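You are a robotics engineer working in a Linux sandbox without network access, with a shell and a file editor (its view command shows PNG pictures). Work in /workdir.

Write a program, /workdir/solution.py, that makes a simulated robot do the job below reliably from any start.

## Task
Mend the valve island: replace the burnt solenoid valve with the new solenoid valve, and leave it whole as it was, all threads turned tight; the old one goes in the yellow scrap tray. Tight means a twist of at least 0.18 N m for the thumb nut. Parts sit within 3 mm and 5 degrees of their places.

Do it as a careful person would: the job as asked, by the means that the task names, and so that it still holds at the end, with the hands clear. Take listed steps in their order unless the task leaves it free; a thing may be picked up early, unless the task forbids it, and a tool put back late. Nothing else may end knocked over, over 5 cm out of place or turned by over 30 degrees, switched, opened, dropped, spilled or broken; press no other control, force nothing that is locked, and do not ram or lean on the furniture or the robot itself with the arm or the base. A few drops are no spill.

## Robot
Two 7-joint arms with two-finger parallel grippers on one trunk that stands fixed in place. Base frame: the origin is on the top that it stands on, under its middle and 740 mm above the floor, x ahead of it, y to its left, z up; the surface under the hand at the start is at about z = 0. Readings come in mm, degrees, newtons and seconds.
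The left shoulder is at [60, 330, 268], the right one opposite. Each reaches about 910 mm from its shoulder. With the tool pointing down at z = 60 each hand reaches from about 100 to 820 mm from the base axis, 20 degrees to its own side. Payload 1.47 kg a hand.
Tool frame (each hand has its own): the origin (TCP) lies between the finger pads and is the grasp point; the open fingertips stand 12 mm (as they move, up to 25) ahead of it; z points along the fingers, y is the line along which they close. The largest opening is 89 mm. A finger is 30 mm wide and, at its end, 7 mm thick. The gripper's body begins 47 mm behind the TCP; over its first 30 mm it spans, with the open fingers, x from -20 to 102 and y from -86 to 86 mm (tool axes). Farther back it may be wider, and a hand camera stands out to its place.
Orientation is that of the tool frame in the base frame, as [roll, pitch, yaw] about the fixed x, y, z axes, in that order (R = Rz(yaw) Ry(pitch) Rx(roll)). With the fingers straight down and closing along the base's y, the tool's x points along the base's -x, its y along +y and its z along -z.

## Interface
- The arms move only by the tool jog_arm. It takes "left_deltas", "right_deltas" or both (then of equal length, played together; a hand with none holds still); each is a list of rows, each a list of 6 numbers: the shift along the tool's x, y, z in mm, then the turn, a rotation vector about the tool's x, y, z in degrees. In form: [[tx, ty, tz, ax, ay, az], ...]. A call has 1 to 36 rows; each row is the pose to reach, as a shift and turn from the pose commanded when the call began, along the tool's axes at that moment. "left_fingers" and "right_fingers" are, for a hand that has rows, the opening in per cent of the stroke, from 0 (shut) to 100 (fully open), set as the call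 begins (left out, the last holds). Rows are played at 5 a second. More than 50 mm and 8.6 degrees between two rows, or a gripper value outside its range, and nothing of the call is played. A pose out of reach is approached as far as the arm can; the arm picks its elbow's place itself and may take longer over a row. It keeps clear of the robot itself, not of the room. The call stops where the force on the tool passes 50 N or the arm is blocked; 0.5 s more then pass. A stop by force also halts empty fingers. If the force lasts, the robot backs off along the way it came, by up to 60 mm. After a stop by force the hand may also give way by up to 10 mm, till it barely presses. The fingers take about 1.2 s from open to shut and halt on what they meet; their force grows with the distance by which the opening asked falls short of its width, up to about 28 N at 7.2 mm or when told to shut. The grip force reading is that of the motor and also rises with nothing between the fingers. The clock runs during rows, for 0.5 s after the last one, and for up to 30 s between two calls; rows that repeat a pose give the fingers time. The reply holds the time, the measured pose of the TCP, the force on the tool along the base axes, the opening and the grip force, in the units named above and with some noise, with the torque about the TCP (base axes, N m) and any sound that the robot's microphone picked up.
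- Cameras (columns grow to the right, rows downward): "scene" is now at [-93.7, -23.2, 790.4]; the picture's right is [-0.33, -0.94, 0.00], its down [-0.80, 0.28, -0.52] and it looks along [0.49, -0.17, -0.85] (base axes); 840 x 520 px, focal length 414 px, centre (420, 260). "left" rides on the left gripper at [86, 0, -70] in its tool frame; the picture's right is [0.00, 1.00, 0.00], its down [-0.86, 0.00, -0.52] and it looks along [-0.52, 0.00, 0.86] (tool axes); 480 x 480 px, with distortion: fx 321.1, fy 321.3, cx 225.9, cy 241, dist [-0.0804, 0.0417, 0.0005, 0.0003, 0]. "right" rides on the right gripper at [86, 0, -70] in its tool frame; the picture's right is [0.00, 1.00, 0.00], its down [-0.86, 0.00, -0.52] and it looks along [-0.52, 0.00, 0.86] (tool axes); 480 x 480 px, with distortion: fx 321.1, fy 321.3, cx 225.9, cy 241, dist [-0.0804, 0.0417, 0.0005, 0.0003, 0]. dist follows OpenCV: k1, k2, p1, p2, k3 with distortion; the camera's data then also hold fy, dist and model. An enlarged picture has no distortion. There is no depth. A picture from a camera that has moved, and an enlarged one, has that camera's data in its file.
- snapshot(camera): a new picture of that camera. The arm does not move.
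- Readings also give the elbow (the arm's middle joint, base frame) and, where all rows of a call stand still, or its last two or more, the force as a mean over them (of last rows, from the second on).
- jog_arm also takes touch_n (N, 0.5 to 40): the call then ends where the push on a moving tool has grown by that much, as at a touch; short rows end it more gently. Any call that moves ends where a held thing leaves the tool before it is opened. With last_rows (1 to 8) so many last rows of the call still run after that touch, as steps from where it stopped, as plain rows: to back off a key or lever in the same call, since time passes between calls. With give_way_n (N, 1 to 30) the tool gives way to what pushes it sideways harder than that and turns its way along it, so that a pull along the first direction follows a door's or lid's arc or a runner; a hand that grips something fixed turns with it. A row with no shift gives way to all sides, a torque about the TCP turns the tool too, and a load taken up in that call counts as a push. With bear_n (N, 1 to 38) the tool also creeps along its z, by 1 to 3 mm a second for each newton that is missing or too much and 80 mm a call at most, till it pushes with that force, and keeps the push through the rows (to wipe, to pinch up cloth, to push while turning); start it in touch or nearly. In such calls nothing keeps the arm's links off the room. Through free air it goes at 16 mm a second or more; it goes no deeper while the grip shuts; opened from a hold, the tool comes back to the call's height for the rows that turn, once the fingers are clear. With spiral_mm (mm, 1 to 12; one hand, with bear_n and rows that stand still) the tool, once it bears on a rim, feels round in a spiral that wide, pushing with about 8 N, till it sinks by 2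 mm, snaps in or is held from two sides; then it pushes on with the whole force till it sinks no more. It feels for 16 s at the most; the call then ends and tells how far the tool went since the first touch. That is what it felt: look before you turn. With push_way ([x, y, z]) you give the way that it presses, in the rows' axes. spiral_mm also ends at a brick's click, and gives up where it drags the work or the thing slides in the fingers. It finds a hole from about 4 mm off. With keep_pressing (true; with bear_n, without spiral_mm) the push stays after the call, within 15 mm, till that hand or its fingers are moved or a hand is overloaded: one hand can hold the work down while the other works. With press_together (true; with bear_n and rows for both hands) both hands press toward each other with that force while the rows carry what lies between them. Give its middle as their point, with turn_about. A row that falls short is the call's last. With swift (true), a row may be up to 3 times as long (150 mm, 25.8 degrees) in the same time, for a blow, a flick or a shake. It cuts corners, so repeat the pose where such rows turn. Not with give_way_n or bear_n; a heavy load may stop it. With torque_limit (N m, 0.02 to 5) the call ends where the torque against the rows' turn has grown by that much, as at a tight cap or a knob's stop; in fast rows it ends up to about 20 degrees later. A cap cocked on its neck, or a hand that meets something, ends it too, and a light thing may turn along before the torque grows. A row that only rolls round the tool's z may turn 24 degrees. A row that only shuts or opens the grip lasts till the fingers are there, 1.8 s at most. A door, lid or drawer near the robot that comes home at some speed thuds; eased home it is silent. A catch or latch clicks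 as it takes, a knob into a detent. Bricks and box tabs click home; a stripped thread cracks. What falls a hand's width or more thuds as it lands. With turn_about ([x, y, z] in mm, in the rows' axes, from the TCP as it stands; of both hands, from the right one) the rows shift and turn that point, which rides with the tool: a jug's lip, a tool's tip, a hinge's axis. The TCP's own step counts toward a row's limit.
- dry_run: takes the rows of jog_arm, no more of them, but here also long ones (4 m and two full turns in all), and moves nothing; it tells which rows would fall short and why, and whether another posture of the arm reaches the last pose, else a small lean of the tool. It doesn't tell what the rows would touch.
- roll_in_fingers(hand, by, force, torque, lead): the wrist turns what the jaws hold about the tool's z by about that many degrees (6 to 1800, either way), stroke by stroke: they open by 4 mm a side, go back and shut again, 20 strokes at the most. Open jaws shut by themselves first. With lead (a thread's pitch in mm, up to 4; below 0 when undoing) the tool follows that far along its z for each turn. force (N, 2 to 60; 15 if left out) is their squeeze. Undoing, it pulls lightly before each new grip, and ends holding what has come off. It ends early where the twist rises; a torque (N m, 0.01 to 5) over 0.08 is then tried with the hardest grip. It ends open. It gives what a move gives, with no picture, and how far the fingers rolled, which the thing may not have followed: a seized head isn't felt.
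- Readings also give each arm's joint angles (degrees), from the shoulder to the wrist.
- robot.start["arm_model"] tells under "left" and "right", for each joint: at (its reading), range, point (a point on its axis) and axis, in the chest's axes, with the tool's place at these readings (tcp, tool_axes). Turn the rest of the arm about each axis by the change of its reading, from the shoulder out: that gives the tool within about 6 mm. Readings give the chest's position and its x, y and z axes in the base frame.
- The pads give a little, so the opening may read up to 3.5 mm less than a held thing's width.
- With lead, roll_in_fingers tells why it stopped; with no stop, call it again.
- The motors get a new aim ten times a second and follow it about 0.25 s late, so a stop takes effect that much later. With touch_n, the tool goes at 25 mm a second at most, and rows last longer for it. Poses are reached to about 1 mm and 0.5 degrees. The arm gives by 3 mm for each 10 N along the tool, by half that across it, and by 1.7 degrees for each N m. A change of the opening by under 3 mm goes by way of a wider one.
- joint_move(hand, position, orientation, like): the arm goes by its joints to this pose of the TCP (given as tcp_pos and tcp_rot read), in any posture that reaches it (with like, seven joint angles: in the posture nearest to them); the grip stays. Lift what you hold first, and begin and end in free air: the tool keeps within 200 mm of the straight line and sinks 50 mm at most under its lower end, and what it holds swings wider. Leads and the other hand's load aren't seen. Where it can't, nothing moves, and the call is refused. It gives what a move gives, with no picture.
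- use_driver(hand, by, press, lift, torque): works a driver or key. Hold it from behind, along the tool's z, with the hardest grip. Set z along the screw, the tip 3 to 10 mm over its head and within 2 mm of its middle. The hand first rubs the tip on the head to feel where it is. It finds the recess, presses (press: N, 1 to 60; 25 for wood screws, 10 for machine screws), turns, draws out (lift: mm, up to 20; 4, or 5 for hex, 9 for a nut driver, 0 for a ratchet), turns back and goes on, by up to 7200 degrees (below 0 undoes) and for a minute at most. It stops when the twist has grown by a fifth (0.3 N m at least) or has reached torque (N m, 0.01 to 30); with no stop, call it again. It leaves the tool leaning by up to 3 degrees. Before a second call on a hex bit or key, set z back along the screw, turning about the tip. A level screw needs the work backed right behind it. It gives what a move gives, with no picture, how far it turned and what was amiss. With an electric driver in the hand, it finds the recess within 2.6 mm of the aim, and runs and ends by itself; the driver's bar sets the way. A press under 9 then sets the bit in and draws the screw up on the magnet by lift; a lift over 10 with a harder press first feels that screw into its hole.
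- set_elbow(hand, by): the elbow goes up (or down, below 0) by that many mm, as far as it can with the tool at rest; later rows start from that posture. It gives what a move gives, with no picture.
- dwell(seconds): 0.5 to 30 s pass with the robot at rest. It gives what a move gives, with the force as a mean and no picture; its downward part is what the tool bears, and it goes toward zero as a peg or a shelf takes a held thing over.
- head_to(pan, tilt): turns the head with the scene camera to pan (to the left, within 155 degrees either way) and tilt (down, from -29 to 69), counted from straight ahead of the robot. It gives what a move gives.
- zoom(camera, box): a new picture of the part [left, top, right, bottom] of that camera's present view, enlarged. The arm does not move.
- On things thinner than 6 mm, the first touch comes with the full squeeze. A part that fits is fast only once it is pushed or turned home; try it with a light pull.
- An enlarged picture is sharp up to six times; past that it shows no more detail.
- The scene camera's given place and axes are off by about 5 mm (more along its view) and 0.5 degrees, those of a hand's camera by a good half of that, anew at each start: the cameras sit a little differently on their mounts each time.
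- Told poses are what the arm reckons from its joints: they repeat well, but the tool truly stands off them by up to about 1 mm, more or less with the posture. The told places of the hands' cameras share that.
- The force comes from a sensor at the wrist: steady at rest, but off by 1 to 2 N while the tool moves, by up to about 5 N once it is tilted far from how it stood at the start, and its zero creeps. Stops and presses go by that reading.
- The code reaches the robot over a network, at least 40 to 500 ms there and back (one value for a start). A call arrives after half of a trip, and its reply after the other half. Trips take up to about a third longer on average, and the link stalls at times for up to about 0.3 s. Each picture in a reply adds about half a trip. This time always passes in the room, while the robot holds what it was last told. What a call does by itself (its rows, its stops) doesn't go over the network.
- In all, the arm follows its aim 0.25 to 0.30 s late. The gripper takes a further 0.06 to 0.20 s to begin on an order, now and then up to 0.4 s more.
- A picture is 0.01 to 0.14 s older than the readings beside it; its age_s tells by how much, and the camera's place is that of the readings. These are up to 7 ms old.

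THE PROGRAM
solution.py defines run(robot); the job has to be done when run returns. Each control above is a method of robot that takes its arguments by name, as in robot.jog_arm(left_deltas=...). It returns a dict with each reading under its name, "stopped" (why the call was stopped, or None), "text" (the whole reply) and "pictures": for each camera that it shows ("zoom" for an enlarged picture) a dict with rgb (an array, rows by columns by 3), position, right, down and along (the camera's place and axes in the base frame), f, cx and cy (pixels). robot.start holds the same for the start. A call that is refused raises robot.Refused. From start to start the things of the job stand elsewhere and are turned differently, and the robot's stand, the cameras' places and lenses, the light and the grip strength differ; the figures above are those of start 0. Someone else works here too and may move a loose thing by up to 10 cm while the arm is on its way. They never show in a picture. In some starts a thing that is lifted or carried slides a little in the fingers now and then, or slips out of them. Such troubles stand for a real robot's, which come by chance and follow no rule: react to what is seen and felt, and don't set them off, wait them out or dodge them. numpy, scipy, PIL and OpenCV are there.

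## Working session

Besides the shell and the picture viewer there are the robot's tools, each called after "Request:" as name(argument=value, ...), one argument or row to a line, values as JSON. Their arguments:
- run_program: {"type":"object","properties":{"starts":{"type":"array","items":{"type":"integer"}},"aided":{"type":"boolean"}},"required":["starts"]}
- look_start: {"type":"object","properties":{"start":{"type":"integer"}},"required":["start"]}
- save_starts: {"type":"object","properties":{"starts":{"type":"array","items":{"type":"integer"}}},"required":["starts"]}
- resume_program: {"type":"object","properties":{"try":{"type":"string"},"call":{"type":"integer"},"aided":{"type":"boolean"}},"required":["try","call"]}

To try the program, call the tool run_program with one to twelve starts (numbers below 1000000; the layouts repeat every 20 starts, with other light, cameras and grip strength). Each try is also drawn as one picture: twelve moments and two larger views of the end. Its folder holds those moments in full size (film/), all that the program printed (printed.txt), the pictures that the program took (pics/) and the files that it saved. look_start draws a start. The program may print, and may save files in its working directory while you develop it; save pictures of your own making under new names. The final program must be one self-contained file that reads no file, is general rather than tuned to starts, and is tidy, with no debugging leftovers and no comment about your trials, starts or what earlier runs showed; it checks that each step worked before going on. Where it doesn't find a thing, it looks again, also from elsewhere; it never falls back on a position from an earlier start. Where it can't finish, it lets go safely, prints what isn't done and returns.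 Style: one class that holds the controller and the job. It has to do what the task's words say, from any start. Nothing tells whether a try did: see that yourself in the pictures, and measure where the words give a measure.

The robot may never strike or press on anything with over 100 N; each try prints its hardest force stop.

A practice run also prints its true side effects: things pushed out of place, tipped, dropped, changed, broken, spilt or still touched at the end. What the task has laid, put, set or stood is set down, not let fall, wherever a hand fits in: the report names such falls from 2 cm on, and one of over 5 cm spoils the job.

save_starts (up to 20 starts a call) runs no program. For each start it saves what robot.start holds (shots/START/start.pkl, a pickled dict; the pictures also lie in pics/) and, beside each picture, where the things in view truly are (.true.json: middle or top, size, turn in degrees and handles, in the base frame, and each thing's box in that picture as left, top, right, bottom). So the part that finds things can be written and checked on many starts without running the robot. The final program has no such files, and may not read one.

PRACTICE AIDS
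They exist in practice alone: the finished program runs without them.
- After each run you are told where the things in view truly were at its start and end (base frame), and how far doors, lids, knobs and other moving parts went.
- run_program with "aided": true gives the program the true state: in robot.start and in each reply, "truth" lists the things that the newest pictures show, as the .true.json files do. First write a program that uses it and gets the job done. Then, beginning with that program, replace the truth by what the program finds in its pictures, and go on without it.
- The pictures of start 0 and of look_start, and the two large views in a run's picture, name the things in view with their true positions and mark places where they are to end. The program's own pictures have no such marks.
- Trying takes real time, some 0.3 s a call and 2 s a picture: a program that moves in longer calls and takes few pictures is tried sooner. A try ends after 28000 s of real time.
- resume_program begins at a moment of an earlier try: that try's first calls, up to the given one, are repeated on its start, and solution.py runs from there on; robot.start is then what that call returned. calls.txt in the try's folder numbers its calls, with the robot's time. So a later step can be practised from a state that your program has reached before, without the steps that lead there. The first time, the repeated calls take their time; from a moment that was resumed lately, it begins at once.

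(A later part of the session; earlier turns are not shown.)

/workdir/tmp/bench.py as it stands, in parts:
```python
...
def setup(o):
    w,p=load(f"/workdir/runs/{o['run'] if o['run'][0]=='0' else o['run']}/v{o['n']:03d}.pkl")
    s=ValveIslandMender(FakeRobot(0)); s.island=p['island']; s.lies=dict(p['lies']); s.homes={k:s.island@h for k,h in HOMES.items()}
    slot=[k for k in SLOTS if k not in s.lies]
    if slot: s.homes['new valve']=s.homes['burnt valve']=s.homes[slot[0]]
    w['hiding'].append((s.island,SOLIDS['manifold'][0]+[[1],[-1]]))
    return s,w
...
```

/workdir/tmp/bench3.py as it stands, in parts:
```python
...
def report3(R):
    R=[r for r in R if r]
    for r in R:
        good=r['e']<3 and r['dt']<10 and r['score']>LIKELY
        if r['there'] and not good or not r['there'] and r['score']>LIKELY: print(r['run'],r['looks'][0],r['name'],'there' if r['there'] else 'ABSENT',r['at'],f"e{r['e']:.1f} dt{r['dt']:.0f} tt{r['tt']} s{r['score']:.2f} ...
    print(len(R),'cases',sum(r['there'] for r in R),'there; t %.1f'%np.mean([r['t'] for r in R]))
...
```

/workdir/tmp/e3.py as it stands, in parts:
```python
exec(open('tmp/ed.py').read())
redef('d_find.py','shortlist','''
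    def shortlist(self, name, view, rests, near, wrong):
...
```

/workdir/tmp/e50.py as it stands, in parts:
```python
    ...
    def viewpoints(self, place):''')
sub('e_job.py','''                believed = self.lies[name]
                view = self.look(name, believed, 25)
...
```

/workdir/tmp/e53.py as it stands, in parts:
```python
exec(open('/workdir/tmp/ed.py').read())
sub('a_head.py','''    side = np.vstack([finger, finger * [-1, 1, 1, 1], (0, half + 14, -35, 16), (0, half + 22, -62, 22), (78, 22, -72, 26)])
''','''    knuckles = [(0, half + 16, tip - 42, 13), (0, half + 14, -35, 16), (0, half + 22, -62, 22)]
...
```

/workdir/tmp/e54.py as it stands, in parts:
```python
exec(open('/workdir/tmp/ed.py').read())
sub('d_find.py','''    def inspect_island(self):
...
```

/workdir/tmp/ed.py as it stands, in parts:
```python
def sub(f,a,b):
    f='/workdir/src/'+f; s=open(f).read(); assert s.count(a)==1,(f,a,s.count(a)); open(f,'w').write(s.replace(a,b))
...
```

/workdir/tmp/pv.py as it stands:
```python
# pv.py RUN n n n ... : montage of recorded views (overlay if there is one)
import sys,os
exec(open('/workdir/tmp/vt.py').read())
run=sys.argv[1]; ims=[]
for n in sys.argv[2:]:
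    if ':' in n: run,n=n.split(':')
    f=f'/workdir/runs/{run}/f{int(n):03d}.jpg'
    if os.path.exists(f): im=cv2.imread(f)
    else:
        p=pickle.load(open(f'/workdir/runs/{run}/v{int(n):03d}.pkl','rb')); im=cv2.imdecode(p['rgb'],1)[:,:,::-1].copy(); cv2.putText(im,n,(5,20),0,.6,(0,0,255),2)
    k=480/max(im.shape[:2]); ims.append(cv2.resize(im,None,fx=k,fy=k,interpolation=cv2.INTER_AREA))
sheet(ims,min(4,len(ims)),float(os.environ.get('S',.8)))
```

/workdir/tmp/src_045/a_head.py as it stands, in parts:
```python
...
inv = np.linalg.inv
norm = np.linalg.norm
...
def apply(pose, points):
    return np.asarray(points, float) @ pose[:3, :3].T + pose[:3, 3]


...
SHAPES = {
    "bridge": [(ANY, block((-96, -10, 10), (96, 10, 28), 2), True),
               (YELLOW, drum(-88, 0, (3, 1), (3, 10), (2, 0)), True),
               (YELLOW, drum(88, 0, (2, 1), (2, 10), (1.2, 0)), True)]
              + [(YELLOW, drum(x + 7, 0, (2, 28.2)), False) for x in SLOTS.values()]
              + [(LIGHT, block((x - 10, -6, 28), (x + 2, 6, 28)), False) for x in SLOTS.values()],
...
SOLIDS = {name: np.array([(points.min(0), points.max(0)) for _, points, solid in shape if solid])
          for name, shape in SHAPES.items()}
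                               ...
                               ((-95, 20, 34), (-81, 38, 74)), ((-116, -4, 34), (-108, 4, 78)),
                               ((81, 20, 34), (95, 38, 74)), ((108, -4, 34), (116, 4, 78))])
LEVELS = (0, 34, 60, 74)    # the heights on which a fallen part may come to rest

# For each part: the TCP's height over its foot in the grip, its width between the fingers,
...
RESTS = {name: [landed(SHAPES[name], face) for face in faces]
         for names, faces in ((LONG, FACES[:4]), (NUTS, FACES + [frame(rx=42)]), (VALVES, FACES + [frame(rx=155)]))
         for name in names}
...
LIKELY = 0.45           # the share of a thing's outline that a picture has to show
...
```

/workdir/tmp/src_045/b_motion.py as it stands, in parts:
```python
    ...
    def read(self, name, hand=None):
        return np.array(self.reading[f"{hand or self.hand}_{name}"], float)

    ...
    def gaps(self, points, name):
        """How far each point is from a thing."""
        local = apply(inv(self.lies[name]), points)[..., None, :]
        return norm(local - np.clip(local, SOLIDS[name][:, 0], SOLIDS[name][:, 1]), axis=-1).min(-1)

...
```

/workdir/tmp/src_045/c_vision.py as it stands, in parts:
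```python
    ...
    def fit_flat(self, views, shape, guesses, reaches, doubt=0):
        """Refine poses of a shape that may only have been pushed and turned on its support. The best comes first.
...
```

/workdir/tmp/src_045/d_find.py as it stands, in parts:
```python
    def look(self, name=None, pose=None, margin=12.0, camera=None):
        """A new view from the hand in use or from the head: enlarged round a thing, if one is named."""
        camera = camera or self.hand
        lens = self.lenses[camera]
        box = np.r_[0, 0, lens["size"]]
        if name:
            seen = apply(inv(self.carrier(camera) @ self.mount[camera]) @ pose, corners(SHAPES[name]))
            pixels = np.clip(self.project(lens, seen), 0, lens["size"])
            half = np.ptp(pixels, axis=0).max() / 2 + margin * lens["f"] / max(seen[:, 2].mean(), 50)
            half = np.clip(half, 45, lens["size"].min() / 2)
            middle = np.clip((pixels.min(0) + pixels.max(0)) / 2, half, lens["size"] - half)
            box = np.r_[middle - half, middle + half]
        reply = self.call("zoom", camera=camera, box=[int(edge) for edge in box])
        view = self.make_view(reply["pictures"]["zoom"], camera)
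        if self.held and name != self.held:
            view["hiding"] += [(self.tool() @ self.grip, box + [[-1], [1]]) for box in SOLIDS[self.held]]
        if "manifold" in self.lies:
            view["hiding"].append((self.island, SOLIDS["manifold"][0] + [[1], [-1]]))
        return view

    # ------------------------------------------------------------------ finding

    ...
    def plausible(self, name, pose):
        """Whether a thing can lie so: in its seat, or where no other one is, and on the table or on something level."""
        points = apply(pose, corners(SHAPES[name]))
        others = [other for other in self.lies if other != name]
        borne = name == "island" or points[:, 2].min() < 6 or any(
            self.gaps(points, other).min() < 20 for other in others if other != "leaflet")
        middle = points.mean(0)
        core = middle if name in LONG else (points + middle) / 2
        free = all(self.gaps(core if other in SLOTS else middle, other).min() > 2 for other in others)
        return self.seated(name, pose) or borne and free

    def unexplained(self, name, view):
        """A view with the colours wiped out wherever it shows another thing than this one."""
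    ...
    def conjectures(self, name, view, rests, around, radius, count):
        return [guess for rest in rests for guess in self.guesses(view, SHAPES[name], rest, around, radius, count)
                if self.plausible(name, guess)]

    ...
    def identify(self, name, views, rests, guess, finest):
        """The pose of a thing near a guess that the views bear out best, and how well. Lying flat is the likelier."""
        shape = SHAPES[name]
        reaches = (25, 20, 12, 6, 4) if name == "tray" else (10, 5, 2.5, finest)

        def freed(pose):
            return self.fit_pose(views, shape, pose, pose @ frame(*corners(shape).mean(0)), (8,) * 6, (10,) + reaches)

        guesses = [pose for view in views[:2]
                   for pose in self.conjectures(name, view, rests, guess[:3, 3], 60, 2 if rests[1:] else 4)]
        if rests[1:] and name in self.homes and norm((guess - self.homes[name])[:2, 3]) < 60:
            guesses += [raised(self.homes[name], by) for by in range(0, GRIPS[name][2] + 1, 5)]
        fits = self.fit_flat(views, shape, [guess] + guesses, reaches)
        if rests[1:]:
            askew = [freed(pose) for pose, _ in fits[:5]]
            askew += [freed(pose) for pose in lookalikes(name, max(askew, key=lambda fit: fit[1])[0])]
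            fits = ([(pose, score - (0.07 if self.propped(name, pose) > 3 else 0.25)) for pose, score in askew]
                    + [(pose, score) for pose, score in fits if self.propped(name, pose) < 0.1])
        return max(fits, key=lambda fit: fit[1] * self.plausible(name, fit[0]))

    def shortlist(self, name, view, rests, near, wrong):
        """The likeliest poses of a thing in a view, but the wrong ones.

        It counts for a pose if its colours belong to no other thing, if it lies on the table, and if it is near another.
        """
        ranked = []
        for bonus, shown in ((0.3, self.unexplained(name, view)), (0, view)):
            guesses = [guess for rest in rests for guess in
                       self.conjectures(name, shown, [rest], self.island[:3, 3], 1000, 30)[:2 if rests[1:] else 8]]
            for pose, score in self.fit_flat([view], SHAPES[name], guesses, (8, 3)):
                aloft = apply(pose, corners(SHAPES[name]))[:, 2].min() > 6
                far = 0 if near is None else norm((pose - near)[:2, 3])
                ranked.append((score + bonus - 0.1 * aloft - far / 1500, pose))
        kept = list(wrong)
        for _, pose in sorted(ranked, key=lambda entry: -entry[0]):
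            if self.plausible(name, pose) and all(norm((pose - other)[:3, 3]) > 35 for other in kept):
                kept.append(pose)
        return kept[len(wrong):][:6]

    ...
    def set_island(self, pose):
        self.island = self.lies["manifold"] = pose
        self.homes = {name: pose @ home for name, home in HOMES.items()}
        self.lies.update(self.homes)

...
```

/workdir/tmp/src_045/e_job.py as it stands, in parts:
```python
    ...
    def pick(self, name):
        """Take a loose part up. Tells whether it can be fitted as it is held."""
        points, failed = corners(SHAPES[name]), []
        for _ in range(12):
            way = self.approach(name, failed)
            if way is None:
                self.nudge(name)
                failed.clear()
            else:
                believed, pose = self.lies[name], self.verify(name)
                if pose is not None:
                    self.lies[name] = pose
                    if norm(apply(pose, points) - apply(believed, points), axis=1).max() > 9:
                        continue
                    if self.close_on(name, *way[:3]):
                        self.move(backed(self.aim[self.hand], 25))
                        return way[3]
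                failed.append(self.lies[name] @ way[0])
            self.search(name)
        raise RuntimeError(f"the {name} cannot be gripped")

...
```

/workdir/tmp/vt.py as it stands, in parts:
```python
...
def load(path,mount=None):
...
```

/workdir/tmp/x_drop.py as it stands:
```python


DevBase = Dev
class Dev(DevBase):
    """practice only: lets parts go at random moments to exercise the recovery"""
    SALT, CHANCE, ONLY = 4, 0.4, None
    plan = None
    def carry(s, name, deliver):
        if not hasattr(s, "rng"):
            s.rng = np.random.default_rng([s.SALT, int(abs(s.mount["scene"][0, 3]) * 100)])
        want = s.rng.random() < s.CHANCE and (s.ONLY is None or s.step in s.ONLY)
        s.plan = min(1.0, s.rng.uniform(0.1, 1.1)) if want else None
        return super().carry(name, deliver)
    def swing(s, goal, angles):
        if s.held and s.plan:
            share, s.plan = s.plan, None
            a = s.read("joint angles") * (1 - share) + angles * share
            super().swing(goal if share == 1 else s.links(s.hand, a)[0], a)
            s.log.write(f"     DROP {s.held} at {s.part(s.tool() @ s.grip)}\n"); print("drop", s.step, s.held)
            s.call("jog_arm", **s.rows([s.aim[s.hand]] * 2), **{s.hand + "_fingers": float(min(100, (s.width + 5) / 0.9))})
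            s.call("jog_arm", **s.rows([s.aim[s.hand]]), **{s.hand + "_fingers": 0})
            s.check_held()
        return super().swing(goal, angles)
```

```bash
cd /workdir && cat > tmp/e1.py <<'E'
exec(open('/workdir/tmp/ed.py').read())
sub('a_head.py','''((81, 20, 34), (95, 38, 74)), ((108, -4, 34), (116, 4, 78))])
''','''((81, 20, 34), (95, 38, 74)), ((108, -4, 34), (116, 4, 78))])
SOLIDS["holder"] = np.array([((-300, -23, 0), (-240, 67, 16))])    # in the island's frame
''')
sub('d_find.py','''self.island = self.lies["manifold"] = pose''','''self.island = self.lies["manifold"] = self.lies["holder"] = pose''')
sub('d_find.py','''        borne = name == "island" or points[:, 2].min() < 6 or any(
            self.gaps(points, other).min() < 20 for other in others if other != "leaflet")
''','''        foot = points[:, 2].min()
        borne = name == "island" or -4 < foot < 6 or foot > 0 and any(
            self.gaps(points, other).min() < 20 for other in others if other != "leaflet")
''')
sub('d_find.py','''        guesses = [pose for view in views[:2]
                   for pose in self.conjectures(name, view, rests, guess[:3, 3], 60, 2 if rests[1:] else 4)]
''','''        shown = views[:2] + [self.unexplained(name, views[-1])] * bool(rests[1:])
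        guesses = [pose for view in shown
                   for pose in self.conjectures(name, view, rests, guess[:3, 3], 60, 2 if rests[1:] else 4)]
''')
sub('d_find.py','''            view["hiding"].append((self.island, SOLIDS["manifold"][0] + [[1], [-1]]))
''','''            view["hiding"].append((self.island, SOLIDS["manifold"][0] + [[1], [-1]]))
        if "tray" in self.lies and name != "tray":
            view["hiding"] += [(self.lies["tray"], wall + [[1], [-1]]) for wall in SOLIDS["tray"][1:]]
''')
E
python3 tmp/e1.py
```

```text
(no output)
```

```bash
cat /tmp/bash_jobs.1000/b91035140772/stdout; ps aux | grep bench3 | head -4
```

```text
394 284
agent    12342  0.0  0.0   4320  2688 ?        S    10:42   0:00 grep bench3
```

```bash
cat /tmp/bash_jobs.1000/b91035140772/stdout /tmp/bash_jobs.1000/b91035140772/stderr
```

```text
394 284
026_start12 267 burnt valve there [250.  46.  28.] e4.1 dt0 tt90 s0.53
027_start11 209 nut at A there [-146.   14.   13.] e4.5 dt0 tt90 s0.65
027_start11 276 nut at A there [-147.   15.   13.] e4.5 dt0 tt90 s0.63
027_start8 163 burnt valve there [263.  22.  10.] e4.1 dt0 tt90 s0.46
027_start8 239 burnt valve there [264.  22.  10.] e4.1 dt0 tt90 s0.48
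029_start11 373 bar there [ 70. -49.  19.] e16.8 dt126 tt32 s0.68
029_start11 419 bar there [ 70. -49.  19.] e17.0 dt123 tt32 s0.68
029_start11 435 bar there [ 69. -48.  19.] e16.7 dt124 tt31 s0.71
029_start11 451 bar there [ 68. -48.  19.] e17.1 dt127 tt31 s0.70
029_start9 218 bar there [143. -72.  53.] e35.5 dt168 tt0 s0.32
029_start9 227 bar there [ 133. -101.   -0.] e7.2 dt66 tt0 s0.34
029_start9 236 bar there [134. -91.   7.] e14.6 dt163 tt0 s0.57
045_start502 225 nut at E there [224. -26.  -5.] e5.6 dt176 tt180 s0.53
045_start503 159 new valve there [-33. -76.  -1.] e1.9 dt2 tt9 s0.27
045_start509 502 nut at A there [108. -59.  13.] e78.8 dt90 tt0 s0.42
278 cases 260 there; t 9.9

real	24m10.368s
user	47m13.434s
sys	0m3.130s
```

```bash
cd /workdir && python3 tmp/pv.py 029_start11 373 375 029_start9:218 220 045_start503:159 161 027_start8:163 027_start11:209
```

```text
(no output)
```

View /workdir/tmp/a.png

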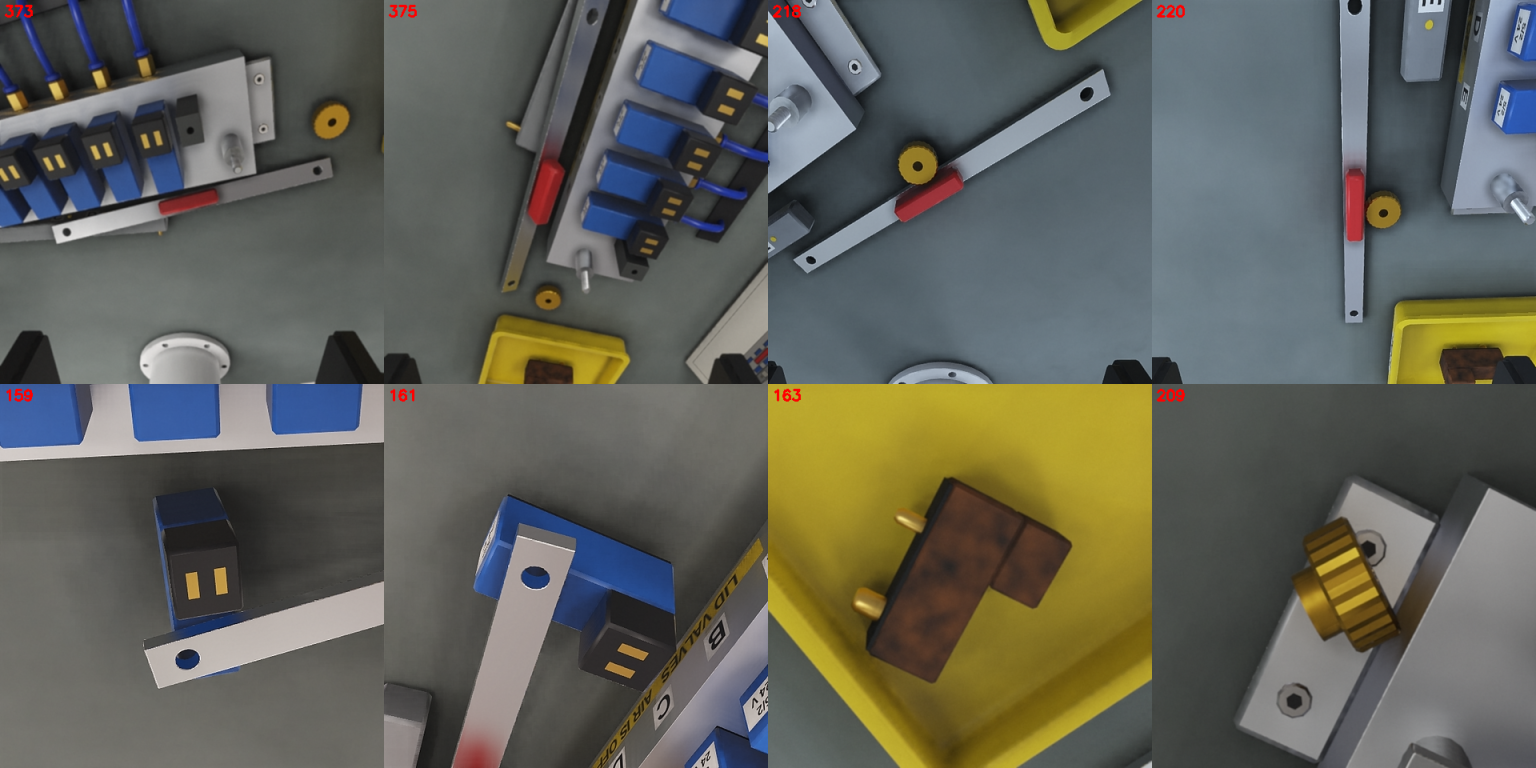

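```bash
cd /workdir && cat > tmp/t40.py <<'E'
import sys; sys.argv=['x']
exec(open('/workdir/tmp/bench3.py').read().split("if __name__")[0])
R=[r for r in pickle.load(open('/workdir/tmp/bench3_old.pkl','rb')) if r]
s,w=setup(dict(run='029_start9',n=218)); p=pickle.load(open('/workdir/runs/029_start9/v218.pkl','rb'))
for k,v_ in s.lies.items(): print(k,(inv(s.island)@v_)[:3,3].round())
for t in p['truth']:
    if 'centre' in t and t['name'] in('clamp bar','thumb nut'): print(t['name'],apply(inv(s.island),t['centre']).round(),t['yaw'])
E
python3 tmp/t40.py
```

```text
Traceback (most recent call last):
  File "/workdir/tmp/t40.py", line 2, in <module>
    exec(open('/workdir/tmp/bench3.py').read().split("if __name__")[0])
    ~~~~^^^^^^^^^^^^^^^^^^^^^^^^^^^^^^^^^^^^^^^^^^^^^^^^^^^^^^^^^^^^^^^
  File "<string>", line 2
    exec(open('/workdir/tmp/bench.py').read().split("
                                                    ^
SyntaxError: unterminated string literal (detected at line 2)
```

```bash
cd /workdir && sed -i '2s/.*/exec(open("\/workdir\/tmp\/bench3.py").read().rsplit("if __name__",1)[0])/' tmp/t40.py && python3 tmp/t40.py
```

```text
manifold [0. 0. 0.]
valve A [-64.  12.  25.]
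valve B [-32.  12.  25.]
valve C [ 0. 12. 25.]
valve E [64. 12. 25.]
leaflet [ 15. 169.   0.]
tray [300.  22.   0.]
bridge [-41. -54.  -0.]
nut at A [-190.    9.    0.]
nut at E [140. -70.   0.]
burnt valve [300.  22.   4.]
new valve [32. 12. 25.]
bar [135. -90.   0.]
clamp bar [135. -90.  11.] -45.0
thumb nut [-190.   10.    8.] -111.0
thumb nut [140. -70.   8.] 69.0
```

```bash
cd /workdir && cat > tmp/t41.py <<'E'
import sys
exec(open("/workdir/tmp/bench3.py").read().rsplit("if __name__",1)[0])
R=[r for r in pickle.load(open('/workdir/tmp/bench3_old.pkl','rb')) if r]
o=[r for r in R if r['run']=='029_start9' and r['looks'][0]==218][0]; print(o)
ws=[]
for n in o['looks']:
    s,w=setup(dict(run=o['run'],n=n)); ws.append(w)
L=lambda p:(lambda u:f"{u[:3,3].round(1)} x{u[:3,0].round(2)} z{u[:3,2].round(2)}")(inv(s.island)@p)
true=s.lies['bar']; print(L(true))
print(s.fit_flat(ws,SHAPES['bar'],[true],(10,5,2.5,1))[0][1])
for w in ws:
    print('view',s.fit_flat([w],SHAPES['bar'],[true],(10,5,2.5,1))[0][1])
    for g in s.guesses(w,SHAPES['bar'],RESTS['bar'][0],true[:3,3],60,4): print('   ',L(g),s.plausible('bar',g))
E
python3 tmp/t41.py
```

```text
{'run': '029_start9', 'looks': [218, 220, 222], 'name': 'bar', 'p': array([ 135.2, -104.7,   -8. ]), 'x': array([ 1.  , -0.01, -0.04]), 'z': array([ 0.  ,  0.99, -0.12]), 'there': np.True_, 'e': np.float64(35.53390780252464), 'dt': np.float64(167.78192282712007), 'score': np.float64(0.32145087410346984), 'tt': 0, 't': 3.755443651000064, 'at': array([143., -72.,  53.])}
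[135.1 -89.6   0. ] x[1. 0. 0.] z[-0.  0.  1.]
0.7800637721284035
view 0.6975407573911879
    [136.9 -81.6   0. ] x[0.52 0.85 0.  ] z[0. 0. 1.] False
    [136.9 -81.6   0. ] x[-0.52 -0.85  0.  ] z[0. 0. 1.] False
    [136.9 -81.6   0. ] x[-0.11  0.99  0.  ] z[0. 0. 1.] False
    [136.9 -81.6   0. ] x[ 0.11 -0.99  0.  ] z[0. 0. 1.] False
view 0.9032776429329389
    [134.8 -82.4   0. ] x[-0.85 -0.52  0.  ] z[0. 0. 1.] False
    [134.8 -82.4   0. ] x[0.85 0.52 0.  ] z[0. 0. 1.] False
    [134.8 -82.4   0. ] x[1.   0.03 0.  ] z[0. 0. 1.] False
    [134.8 -82.4   0. ] x[-1.   -0.03  0.  ] z[0. 0. 1.] False
view 0.652542372881356
    [136.9 -85.1   0. ] x[1.   0.05 0.  ] z[0. 0. 1.] False
    [136.9 -85.1   0. ] x[-1.   -0.05  0.  ] z[0. 0. 1.] False
    [136.9 -85.1   0. ] x[0.85 0.52 0.  ] z[0. 0. 1.] False
    [136.9 -85.1   0. ] x[-0.85 -0.52  0.  ] z[0. 0. 1.] False
```

```bash
cd /workdir && cat > tmp/e2.py <<'E'
exec(open('/workdir/tmp/ed.py').read())
sub('d_find.py','''            for pose, score in self.fit_flat([view], SHAPES[name], guesses, (8, 3)):
''','''            for pose, score in self.fit_flat([view], SHAPES[name], guesses + [near] * (near is not None), (8, 3)):
''')
E
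python3 tmp/e2.py
sed -i "s/    w\['hiding'\].append((s.island,SOLIDS\['manifold'\]\[0\]+\[\[1\],\[-1\]\]))/&\n    if 'holder' in SOLIDS: s.lies['holder']=s.island/" tmp/bench.py
cat > tmp/t42.py <<'E'
import sys,os; os.environ['HIDE']='1'
exec(open("/workdir/tmp/bench3.py").read().rsplit("if __name__",1)[0])
from multiprocessing import Pool
O=[r for r in pickle.load(open('/workdir/tmp/bench3_old.pkl','rb')) if r]
K=[o for k,o in enumerate(O) if k%6==0 or o['there'] and not(o['e']<3 and o['dt']<10 and o['score']>LIKELY) or norm(o['at'][:2]-[300,22])<125]
print(len(K),flush=True)
R=Pool(2).map(one3,K,1); pickle.dump(R,open('/workdir/tmp/bench3_new.pkl','wb')); report3(R)
print('score change',np.percentile([r['score']-o['score'] for r,o in zip(R,K)],[0,5,50,95,100]))
E
timeout 570 python3 tmp/t42.py
```

```text
70
026_start12 267 burnt valve there [250.  46.  28.] e4.1 dt0 tt90 s0.53
027_start11 209 nut at A there [-146.   14.   13.] e4.5 dt0 tt90 s0.65
027_start11 276 nut at A there [-147.   15.   13.] e4.5 dt0 tt90 s0.63
027_start8 163 burnt valve there [263.  22.  10.] e4.1 dt0 tt90 s0.48
029_start11 435 bar there [ 65. -50.  22.] e14.6 dt149 tt31 s0.47
029_start11 451 bar there [ 66. -50.  22.] e14.4 dt149 tt31 s0.50
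045_start503 159 new valve there [-33. -76.  -1.] e1.9 dt2 tt9 s0.27
045_start509 502 nut at A there [108. -59.  13.] e78.8 dt90 tt0 s0.42
70 cases 68 there; t 8.9
score change [-0.24 -0.01  0.    0.13  0.47]
```

```bash
cd /workdir && cat > tmp/e3.py <<'E'
exec(open('/workdir/tmp/ed.py').read())
sub('e_job.py','''                failed.append(self.lies[name] @ way[0])
''','''                failed.append(self.lies[name] @ way[0])
                self.bare &= norm(self.cells - self.lies[name][:3, 3], axis=-1) > 30
''')
E
python3 tmp/e3.py && ./build.sh dev tmp/x_drop.py
```

```text
1664 solution.py
```

Request:
run_program(
  starts=[501,502,504,506,508,509,510,511],
  aided=true,
)

```text
start 501: the program ran to its end; ended at 1208 s after 525 calls; force stops 0; side effects: none; picture: runs/046_start501/film.png
truly, at the start (base frame, mm): clamp bar middle [345.0, -178.0, 69.0], turned -45.0 degrees; solenoid valve middle [308.0, -125.0, 50.0], turned -45.0 degrees; solenoid valve middle [331.0, -147.0, 50.0], turned -45.0 degrees; solenoid valve middle [354.0, -170.0, 50.0], turned -45.0 degrees; new solenoid valve middle [267.0, 17.0, 25.0], turned -132.0 degrees; solenoid valve middle [399.0, -215.0, 50.0], turned -45.0 degrees; thumb nut middle [266.0, -99.0, 72.0], turned -45.0 degrees; thumb nut middle [424.0, -257.0, 72.0], turned -45.0 degrees; contact bridge middle [366.0, -158.0, 78.0], turned -45.0 degrees; burnt solenoid valve middle [376.0, -192.0, 50.0], turned -45.0 degrees; yellow scrap tray top [573.0, -375.0, 4.0], turned -45.0 degrees; leaflet middle [488.0, 59.0, 133.0], turned -40.0 degrees; scrap tray middle [573.0, -375.0, 15.0], turned -45.0 degrees; valve holder middle [170.0, 28.0, 8.0], turned -45.0 degrees
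truly, at the end (base frame, mm): clamp bar middle [345.0, -177.0, 69.0], turned -45.0 degrees; solenoid valve middle [308.0, -125.0, 50.0], turned -45.0 degrees; solenoid valve middle [331.0, -147.0, 50.0], turned -45.0 degrees; solenoid valve middle [354.0, -170.0, 50.0], turned -45.0 degrees; new solenoid valve middle [376.0, -192.0, 50.0], turned -45.0 degrees; solenoid valve middle [399.0, -215.0, 50.0], turned -45.0 degrees; thumb nut middle [266.0, -99.0, 72.0], turned -58.0 degrees; thumb nut middle [424.0, -257.0, 72.0], turned -152.0 degrees; contact bridge middle [366.0, -158.0, 78.0], turned -45.0 degrees; burnt solenoid valve middle [573.0, -375.0, 29.0], turned 135.0 degrees; yellow scrap tray top [573.0, -375.0, 4.0], turned -45.0 degrees; leaflet middle [489.0, 60.0, 133.0], turned -40.0 degrees; valve holder middle [170.0, 28.0, 8.0], turned -45.0 degrees; scrap tray middle [573.0, -375.0, 15.0], turned -45.0 degrees
drop 3 nut at E
The nut at E slipped out of the fingers.
The burnt valve has slid far in the fingers.
drop 7 new valve
The new valve slipped out of the fingers.
drop 10 nut at E
The nut at E slipped out of the fingers.

start 502: the program ran to its end; ended at 1257 s after 457 calls; force stops 0; side effects: none; picture: runs/046_start502/film.png
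truly, at the start (base frame, mm): clamp bar middle [274.0, -108.0, 69.0], turned -45.0 degrees; solenoid valve middle [238.0, -54.0, 50.0], turned -45.0 degrees; solenoid valve middle [260.0, -76.0, 50.0], turned -45.0 degrees; solenoid valve middle [283.0, -99.0, 50.0], turned -45.0 degrees; new solenoid valve middle [259.0, 80.0, 25.0], turned -108.0 degrees; solenoid valve middle [328.0, -144.0, 50.0], turned -45.0 degrees; thumb nut middle [195.0, -28.0, 72.0], turned -45.0 degrees; thumb nut middle [354.0, -187.0, 72.0], turned -45.0 degrees; contact bridge middle [295.0, -87.0, 78.0], turned -45.0 degrees; burnt solenoid valve middle [305.0, -122.0, 50.0], turned -45.0 degrees; yellow scrap tray top [502.0, -304.0, 4.0], turned -45.0 degrees; leaflet middle [490.0, 61.0, 133.0], turned -43.0 degrees; scrap tray middle [502.0, -304.0, 15.0], turned -45.0 degrees
truly, at the end (base frame, mm): clamp bar middle [275.0, -107.0, 69.0], turned -45.0 degrees; solenoid valve middle [238.0, -54.0, 50.0], turned -45.0 degrees; solenoid valve middle [260.0, -76.0, 50.0], turned -45.0 degrees; solenoid valve middle [283.0, -99.0, 50.0], turned -45.0 degrees; new solenoid valve middle [306.0, -122.0, 50.0], turned -45.0 degrees; solenoid valve middle [328.0, -144.0, 50.0], turned -45.0 degrees; thumb nut middle [195.0, -28.0, 72.0], turned -92.0 degrees; thumb nut middle [354.0, -187.0, 72.0], turned -72.0 degrees; contact bridge middle [295.0, -87.0, 79.0], turned -45.0 degrees; burnt solenoid valve middle [502.0, -303.0, 29.0], turned 135.0 degrees; yellow scrap tray top [502.0, -304.0, 4.0], turned -45.0 degrees; leaflet middle [490.0, 62.0, 133.0], turned -43.0 degrees; valve holder middle [99.0, 99.0, 8.0], turned -45.0 degrees; scrap tray middle [502.0, -304.0, 15.0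], turned -45.0 degrees
drop 1 bridge
The bridge slipped out of the fingers.
drop 7 new valve
The new valve slipped out of the fingers.
drop 9 nut at A
The nut at A slipped out of the fingers.

start 504: the program ran to its end; ended at 1891 s after 708 calls; force stops 0; side effects: none; picture: runs/046_start504/film.png
truly, at the start (base frame, mm): clamp bar middle [345.0, -178.0, 69.0], turned -45.0 degrees; solenoid valve middle [308.0, -125.0, 50.0], turned -45.0 degrees; solenoid valve middle [331.0, -147.0, 50.0], turned -45.0 degrees; solenoid valve middle [354.0, -170.0, 50.0], turned -45.0 degrees; new solenoid valve middle [221.0, 115.0, 25.0], turned -151.0 degrees; solenoid valve middle [399.0, -215.0, 50.0], turned -45.0 degrees; thumb nut middle [266.0, -99.0, 72.0], turned -45.0 degrees; thumb nut middle [424.0, -257.0, 72.0], turned -45.0 degrees; contact bridge middle [366.0, -158.0, 78.0], turned -45.0 degrees; burnt solenoid valve middle [376.0, -192.0, 50.0], turned -45.0 degrees; yellow scrap tray top [573.0, -375.0, 4.0], turned -45.0 degrees; leaflet middle [498.0, 44.0, 133.0], turned -46.0 degrees; valve holder middle [170.0, 28.0, 8.0], turned -45.0 degrees; scrap tray middle [573.0, -375.0, 15.0], turned -45.0 degrees
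truly, at the end (base frame, mm): clamp bar middle [346.0, -178.0, 69.0], turned -45.0 degrees; solenoid valve middle [308.0, -125.0, 50.0], turned -45.0 degrees; solenoid valve middle [331.0, -147.0, 50.0], turned -45.0 degrees; solenoid valve middle [353.0, -170.0, 50.0], turned -45.0 degrees; new solenoid valve middle [376.0, -192.0, 50.0], turned -45.0 degrees; solenoid valve middle [399.0, -215.0, 50.0], turned -45.0 degrees; thumb nut middle [266.0, -99.0, 72.0], turned -66.0 degrees; thumb nut middle [424.0, -257.0, 72.0], turned 26.0 degrees; contact bridge middle [381.0, -138.0, 71.0], turned -132.0 degrees; burnt solenoid valve middle [566.0, -379.0, 29.0], turned 135.0 degrees; yellow scrap tray top [566.0, -380.0, 4.0], turned -45.0 degrees; leaflet middle [499.0, 44.0, 133.0], turned -46.0 degrees; valve holder middle [170.0, 28.0, 8.0], turned -45.0 degrees; scrap tray middle [566.0, -380.0, 15.0], turned -45.0 degrees
drop 1 bridge
The bridge slipped out of the fingers.
drop 2 nut at A
The nut at A slipped out of the fingers.
drop 3 nut at E
The nut at E slipped out of the fingers.
drop 4 bar
The bar slipped out of the fingers.
drop 6 burnt valve
The burnt valve slipped out of the fingers.
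drop 7 new valve
The new valve slipped out of the fingers.
The new valve slipped out of the fingers.
The new valve slipped out of the fingers.
The new valve slipped out of the fingers.
The bar has slid far in the fingers.
drop 11 bridge
The bridge slipped out of the fingers.
Stopped: there is no room for the bridge. Not done: plug the contact bridge on.
there is no room for the bridge

start 506: the program ran to its end; ended at 1131 s after 436 calls; force stops 0; side effects: none; picture: runs/046_start506/film.png
truly, at the start (base frame, mm): clamp bar middle [345.0, -108.0, 69.0], turned -45.0 degrees; solenoid valve middle [308.0, -54.0, 50.0], turned -45.0 degrees; solenoid valve middle [331.0, -76.0, 50.0], turned -45.0 degrees; solenoid valve middle [354.0, -99.0, 50.0], turned -45.0 degrees; new solenoid valve middle [267.0, -149.0, 25.0], turned 14.0 degrees; solenoid valve middle [399.0, -144.0, 50.0], turned -45.0 degrees; thumb nut middle [266.0, -28.0, 72.0], turned -45.0 degrees; thumb nut middle [424.0, -187.0, 72.0], turned -45.0 degrees; contact bridge middle [366.0, -87.0, 78.0], turned -45.0 degrees; burnt solenoid valve middle [376.0, -122.0, 50.0], turned -45.0 degrees; yellow scrap tray top [573.0, -304.0, 4.0], turned -45.0 degrees; leaflet middle [533.0, 40.0, 133.0], turned -46.0 degrees; scrap tray middle [573.0, -304.0, 15.0], turned -45.0 degrees; valve holder middle [170.0, 99.0, 8.0], turned -45.0 degrees
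truly, at the end (base frame, mm): clamp bar middle [345.0, -107.0, 69.0], turned -45.0 degrees; solenoid valve middle [308.0, -54.0, 50.0], turned -45.0 degrees; solenoid valve middle [331.0, -76.0, 50.0], turned -45.0 degrees; solenoid valve middle [354.0, -99.0, 50.0], turned -45.0 degrees; new solenoid valve middle [376.0, -122.0, 50.0], turned -45.0 degrees; solenoid valve middle [399.0, -144.0, 50.0], turned -45.0 degrees; thumb nut middle [266.0, -28.0, 72.0], turned -60.0 degrees; thumb nut middle [424.0, -187.0, 72.0], turned -108.0 degrees; contact bridge middle [366.0, -87.0, 79.0], turned -45.0 degrees; burnt solenoid valve middle [573.0, -305.0, 29.0], turned 135.0 degrees; yellow scrap tray top [573.0, -304.0, 4.0], turned -45.0 degrees; leaflet middle [533.0, 40.0, 133.0], turned -46.0 degrees; valve holder middle [170.0, 99.0, 8.0], turned -45.0 degrees; scrap tray middle [573.0, -304.0, 15.0], turned -45.0 degrees
drop 1 bridge
The bridge slipped out of the fingers.
drop 4 bar
The bar slipped out of the fingers.
drop 10 nut at E
The nut at E slipped out of the fingers.
drop 11 bridge
The bridge slipped out of the fingers.

start 508: the program ran to its end; ended at 1227 s after 484 calls; force stops 11, the hardest at 50 N; side effects: none; picture: runs/046_start508/film.png
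truly, at the start (base frame, mm): clamp bar middle [274.0, -107.0, 69.0], turned -45.0 degrees; solenoid valve middle [238.0, -54.0, 50.0], turned -45.0 degrees; solenoid valve middle [260.0, -76.0, 50.0], turned -45.0 degrees; solenoid valve middle [283.0, -99.0, 50.0], turned -45.0 degrees; new solenoid valve middle [222.0, 107.0, 25.0], turned 153.0 degrees; solenoid valve middle [328.0, -144.0, 50.0], turned -45.0 degrees; thumb nut middle [195.0, -28.0, 72.0], turned -45.0 degrees; thumb nut middle [354.0, -187.0, 72.0], turned -45.0 degrees; contact bridge middle [295.0, -87.0, 78.0], turned -45.0 degrees; burnt solenoid valve middle [305.0, -122.0, 50.0], turned -45.0 degrees; yellow scrap tray top [502.0, -304.0, 4.0], turned -45.0 degrees; scrap tray middle [502.0, -304.0, 15.0], turned -45.0 degrees; leaflet middle [523.0, 9.0, 133.0], turned -49.0 degrees; valve holder middle [99.0, 99.0, 8.0], turned -45.0 degrees
truly, at the end (base frame, mm): clamp bar middle [274.0, -106.0, 69.0], turned -45.0 degrees; solenoid valve middle [238.0, -54.0, 50.0], turned -45.0 degrees; solenoid valve middle [260.0, -76.0, 50.0], turned -45.0 degrees; solenoid valve middle [283.0, -99.0, 50.0], turned -45.0 degrees; new solenoid valve middle [306.0, -121.0, 50.0], turned -45.0 degrees; solenoid valve middle [328.0, -144.0, 50.0], turned -45.0 degrees; thumb nut middle [195.0, -28.0, 72.0], turned -75.0 degrees; thumb nut middle [354.0, -187.0, 72.0], turned -100.0 degrees; contact bridge middle [265.0, -250.0, 10.0], turned 92.0 degrees; burnt solenoid valve middle [503.0, -304.0, 29.0], turned -45.0 degrees; yellow scrap tray top [502.0, -304.0, 4.0], turned -45.0 degrees; scrap tray middle [502.0, -304.0, 15.0], turned -45.0 degrees; leaflet middle [526.0, 11.0, 133.0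], turned -50.0 degrees
drop 1 bridge
The bridge slipped out of the fingers.
drop 7 new valve
The new valve slipped out of the fingers.
drop 10 nut at E
The nut at E slipped out of the fingers.
drop 11 bridge
The bridge slipped out of the fingers.
The bridge has slid far in the fingers.
The bridge has slid far in the fingers.
The hand met something on its way.
The hand met something on its way.
The hand met something on its way.
The hand met something on its way.
The hand met something on its way.
The hand met something on its way.
The hand met something on its way.
The hand met something on its way.
The hand met something on its way.
The hand met something on its way.
The hand met something on its way.
The bridge slipped out of the fingers.
Stopped: the bridge cannot be carried. Not done: plug the contact bridge on.

start 509: the program ran to its end; ended at 1181 s after 428 calls; force stops 0; side effects: none; picture: runs/046_start509/film.png
truly, at the start (base frame, mm): clamp bar middle [274.0, -108.0, 69.0], turned -45.0 degrees; solenoid valve middle [238.0, -54.0, 50.0], turned -45.0 degrees; solenoid valve middle [260.0, -76.0, 50.0], turned -45.0 degrees; solenoid valve middle [283.0, -99.0, 50.0], turned -45.0 degrees; new solenoid valve middle [35.0, 177.0, 25.0], turned 70.0 degrees; solenoid valve middle [328.0, -144.0, 50.0], turned -45.0 degrees; thumb nut middle [195.0, -28.0, 72.0], turned -45.0 degrees; thumb nut middle [354.0, -187.0, 72.0], turned -45.0 degrees; contact bridge middle [295.0, -87.0, 78.0], turned -45.0 degrees; burnt solenoid valve middle [305.0, -122.0, 50.0], turned -45.0 degrees; yellow scrap tray top [502.0, -304.0, 4.0], turned -45.0 degrees; leaflet middle [468.0, 69.0, 133.0], turned -41.0 degrees; scrap tray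 middle [502.0, -304.0, 15.0], turned -45.0 degrees
truly, at the end (base frame, mm): clamp bar middle [275.0, -107.0, 69.0], turned -45.0 degrees; solenoid valve middle [238.0, -54.0, 50.0], turned -45.0 degrees; solenoid valve middle [260.0, -76.0, 50.0], turned -45.0 degrees; solenoid valve middle [283.0, -99.0, 50.0], turned -45.0 degrees; new solenoid valve middle [305.0, -121.0, 50.0], turned -45.0 degrees; solenoid valve middle [328.0, -144.0, 50.0], turned -45.0 degrees; thumb nut middle [195.0, -28.0, 72.0], turned -76.0 degrees; thumb nut middle [354.0, -187.0, 72.0], turned -73.0 degrees; contact bridge middle [295.0, -87.0, 78.0], turned -45.0 degrees; burnt solenoid valve middle [502.0, -304.0, 29.0], turned 135.0 degrees; yellow scrap tray top [502.0, -304.0, 4.0], turned -45.0 degrees; leaflet middle [468.0, 69.0, 133.0], turned -41.0 degrees; valve holder middle [99.0, 99.0, 8.0], turned -45.0 degrees; scrap tray middle [502.0, -304.0, 15.0], turned -45.0 degrees
drop 2 nut at A
The nut at A slipped out of the fingers.
drop 11 bridge
The bridge slipped out of the fingers.
The bridge slipped out of the fingers.

start 510: the program ran to its end; ended at 958 s after 337 calls; force stops 0; side effects: none; picture: runs/046_start510/film.png
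truly, at the start (base frame, mm): clamp bar middle [274.0, -108.0, 69.0], turned -45.0 degrees; solenoid valve middle [238.0, -54.0, 50.0], turned -45.0 degrees; solenoid valve middle [260.0, -76.0, 50.0], turned -45.0 degrees; solenoid valve middle [283.0, -99.0, 50.0], turned -45.0 degrees; new solenoid valve middle [143.0, -84.0, 25.0], turned -6.0 degrees; solenoid valve middle [328.0, -144.0, 50.0], turned -45.0 degrees; thumb nut middle [195.0, -28.0, 72.0], turned -45.0 degrees; thumb nut middle [354.0, -187.0, 72.0], turned -45.0 degrees; contact bridge middle [295.0, -87.0, 78.0], turned -45.0 degrees; burnt solenoid valve middle [305.0, -122.0, 50.0], turned -45.0 degrees; yellow scrap tray top [502.0, -304.0, 4.0], turned -45.0 degrees; leaflet middle [469.0, 59.0, 133.0], turned -39.0 degrees; scrap tray middle [502.0, -304.0, 15.0], turned -45.0 degrees
truly, at the end (base frame, mm): clamp bar middle [274.0, -107.0, 69.0], turned -45.0 degrees; solenoid valve middle [238.0, -54.0, 50.0], turned -45.0 degrees; solenoid valve middle [260.0, -76.0, 50.0], turned -45.0 degrees; solenoid valve middle [283.0, -99.0, 50.0], turned -45.0 degrees; new solenoid valve middle [306.0, -122.0, 50.0], turned -45.0 degrees; solenoid valve middle [328.0, -144.0, 50.0], turned -45.0 degrees; thumb nut middle [195.0, -28.0, 72.0], turned -77.0 degrees; thumb nut middle [354.0, -187.0, 72.0], turned -87.0 degrees; contact bridge middle [295.0, -87.0, 79.0], turned -45.0 degrees; burnt solenoid valve middle [502.0, -305.0, 29.0], turned 135.0 degrees; yellow scrap tray top [502.0, -304.0, 4.0], turned -45.0 degrees; leaflet middle [469.0, 59.0, 133.0], turned -39.0 degrees; valve holder middle [99.0, 99.0, 8.0], turned -45.0 degrees; scrap tray middle [502.0, -304.0, 15.0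], turned -45.0 degrees
drop 1 bridge
The bridge slipped out of the fingers.

start 511: the program ran to its end; ended at 2122 s after 696 calls; force stops 0; side effects: none; picture: runs/046_start511/film.png
truly, at the start (base frame, mm): clamp bar middle [274.0, -108.0, 69.0], turned -45.0 degrees; solenoid valve middle [238.0, -54.0, 50.0], turned -45.0 degrees; solenoid valve middle [260.0, -76.0, 50.0], turned -45.0 degrees; solenoid valve middle [283.0, -99.0, 50.0], turned -45.0 degrees; new solenoid valve middle [212.0, 98.0, 25.0], turned 29.0 degrees; solenoid valve middle [328.0, -144.0, 50.0], turned -45.0 degrees; thumb nut middle [195.0, -28.0, 72.0], turned -45.0 degrees; thumb nut middle [354.0, -187.0, 72.0], turned -45.0 degrees; contact bridge middle [295.0, -87.0, 78.0], turned -45.0 degrees; burnt solenoid valve middle [305.0, -122.0, 50.0], turned -45.0 degrees; yellow scrap tray top [502.0, -304.0, 4.0], turned -45.0 degrees; leaflet middle [492.0, 54.0, 133.0], turned -43.0 degrees; scrap tray middle [502.0, -304.0, 15.0], turned -45.0 degrees; valve holder middle [99.0, 99.0, 8.0], turned -45.0 degrees
truly, at the end (base frame, mm): clamp bar middle [274.0, -106.0, 69.0], turned -45.0 degrees; solenoid valve middle [238.0, -54.0, 50.0], turned -45.0 degrees; solenoid valve middle [260.0, -76.0, 50.0], turned -45.0 degrees; solenoid valve middle [283.0, -99.0, 50.0], turned -45.0 degrees; new solenoid valve middle [306.0, -122.0, 50.0], turned -45.0 degrees; solenoid valve middle [328.0, -144.0, 50.0], turned -45.0 degrees; thumb nut middle [195.0, -28.0, 72.0], turned -77.0 degrees; thumb nut middle [354.0, -187.0, 72.0], turned -71.0 degrees; contact bridge middle [295.0, -87.0, 78.0], turned -45.0 degrees; burnt solenoid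 valve middle [530.0, -333.0, 14.0], turned -19.0 degrees; yellow scrap tray top [505.0, -306.0, 4.0], turned -44.0 degrees; leaflet middle [492.0, 54.0, 133.0], turned -43.0 degrees; valve holder middle [99.0, 99.0, 8.0], turned -45.0 degrees; scrap tray middle [505.0, -306.0, 15.0], turned -44.0 degrees
drop 1 bridge
The bridge slipped out of the fingers.
The bar slipped out of the fingers.
The new valve slipped out of the fingers.
The bar has slid far in the fingers.
The bar has slid far in the fingers.
The bar slipped out of the fingers.
drop 11 bridge
The bridge slipped out of the fingers.
The bridge slipped out of the fingers.
The bridge slipped out of the fingers.
The bridge slipped out of the fingers.
```

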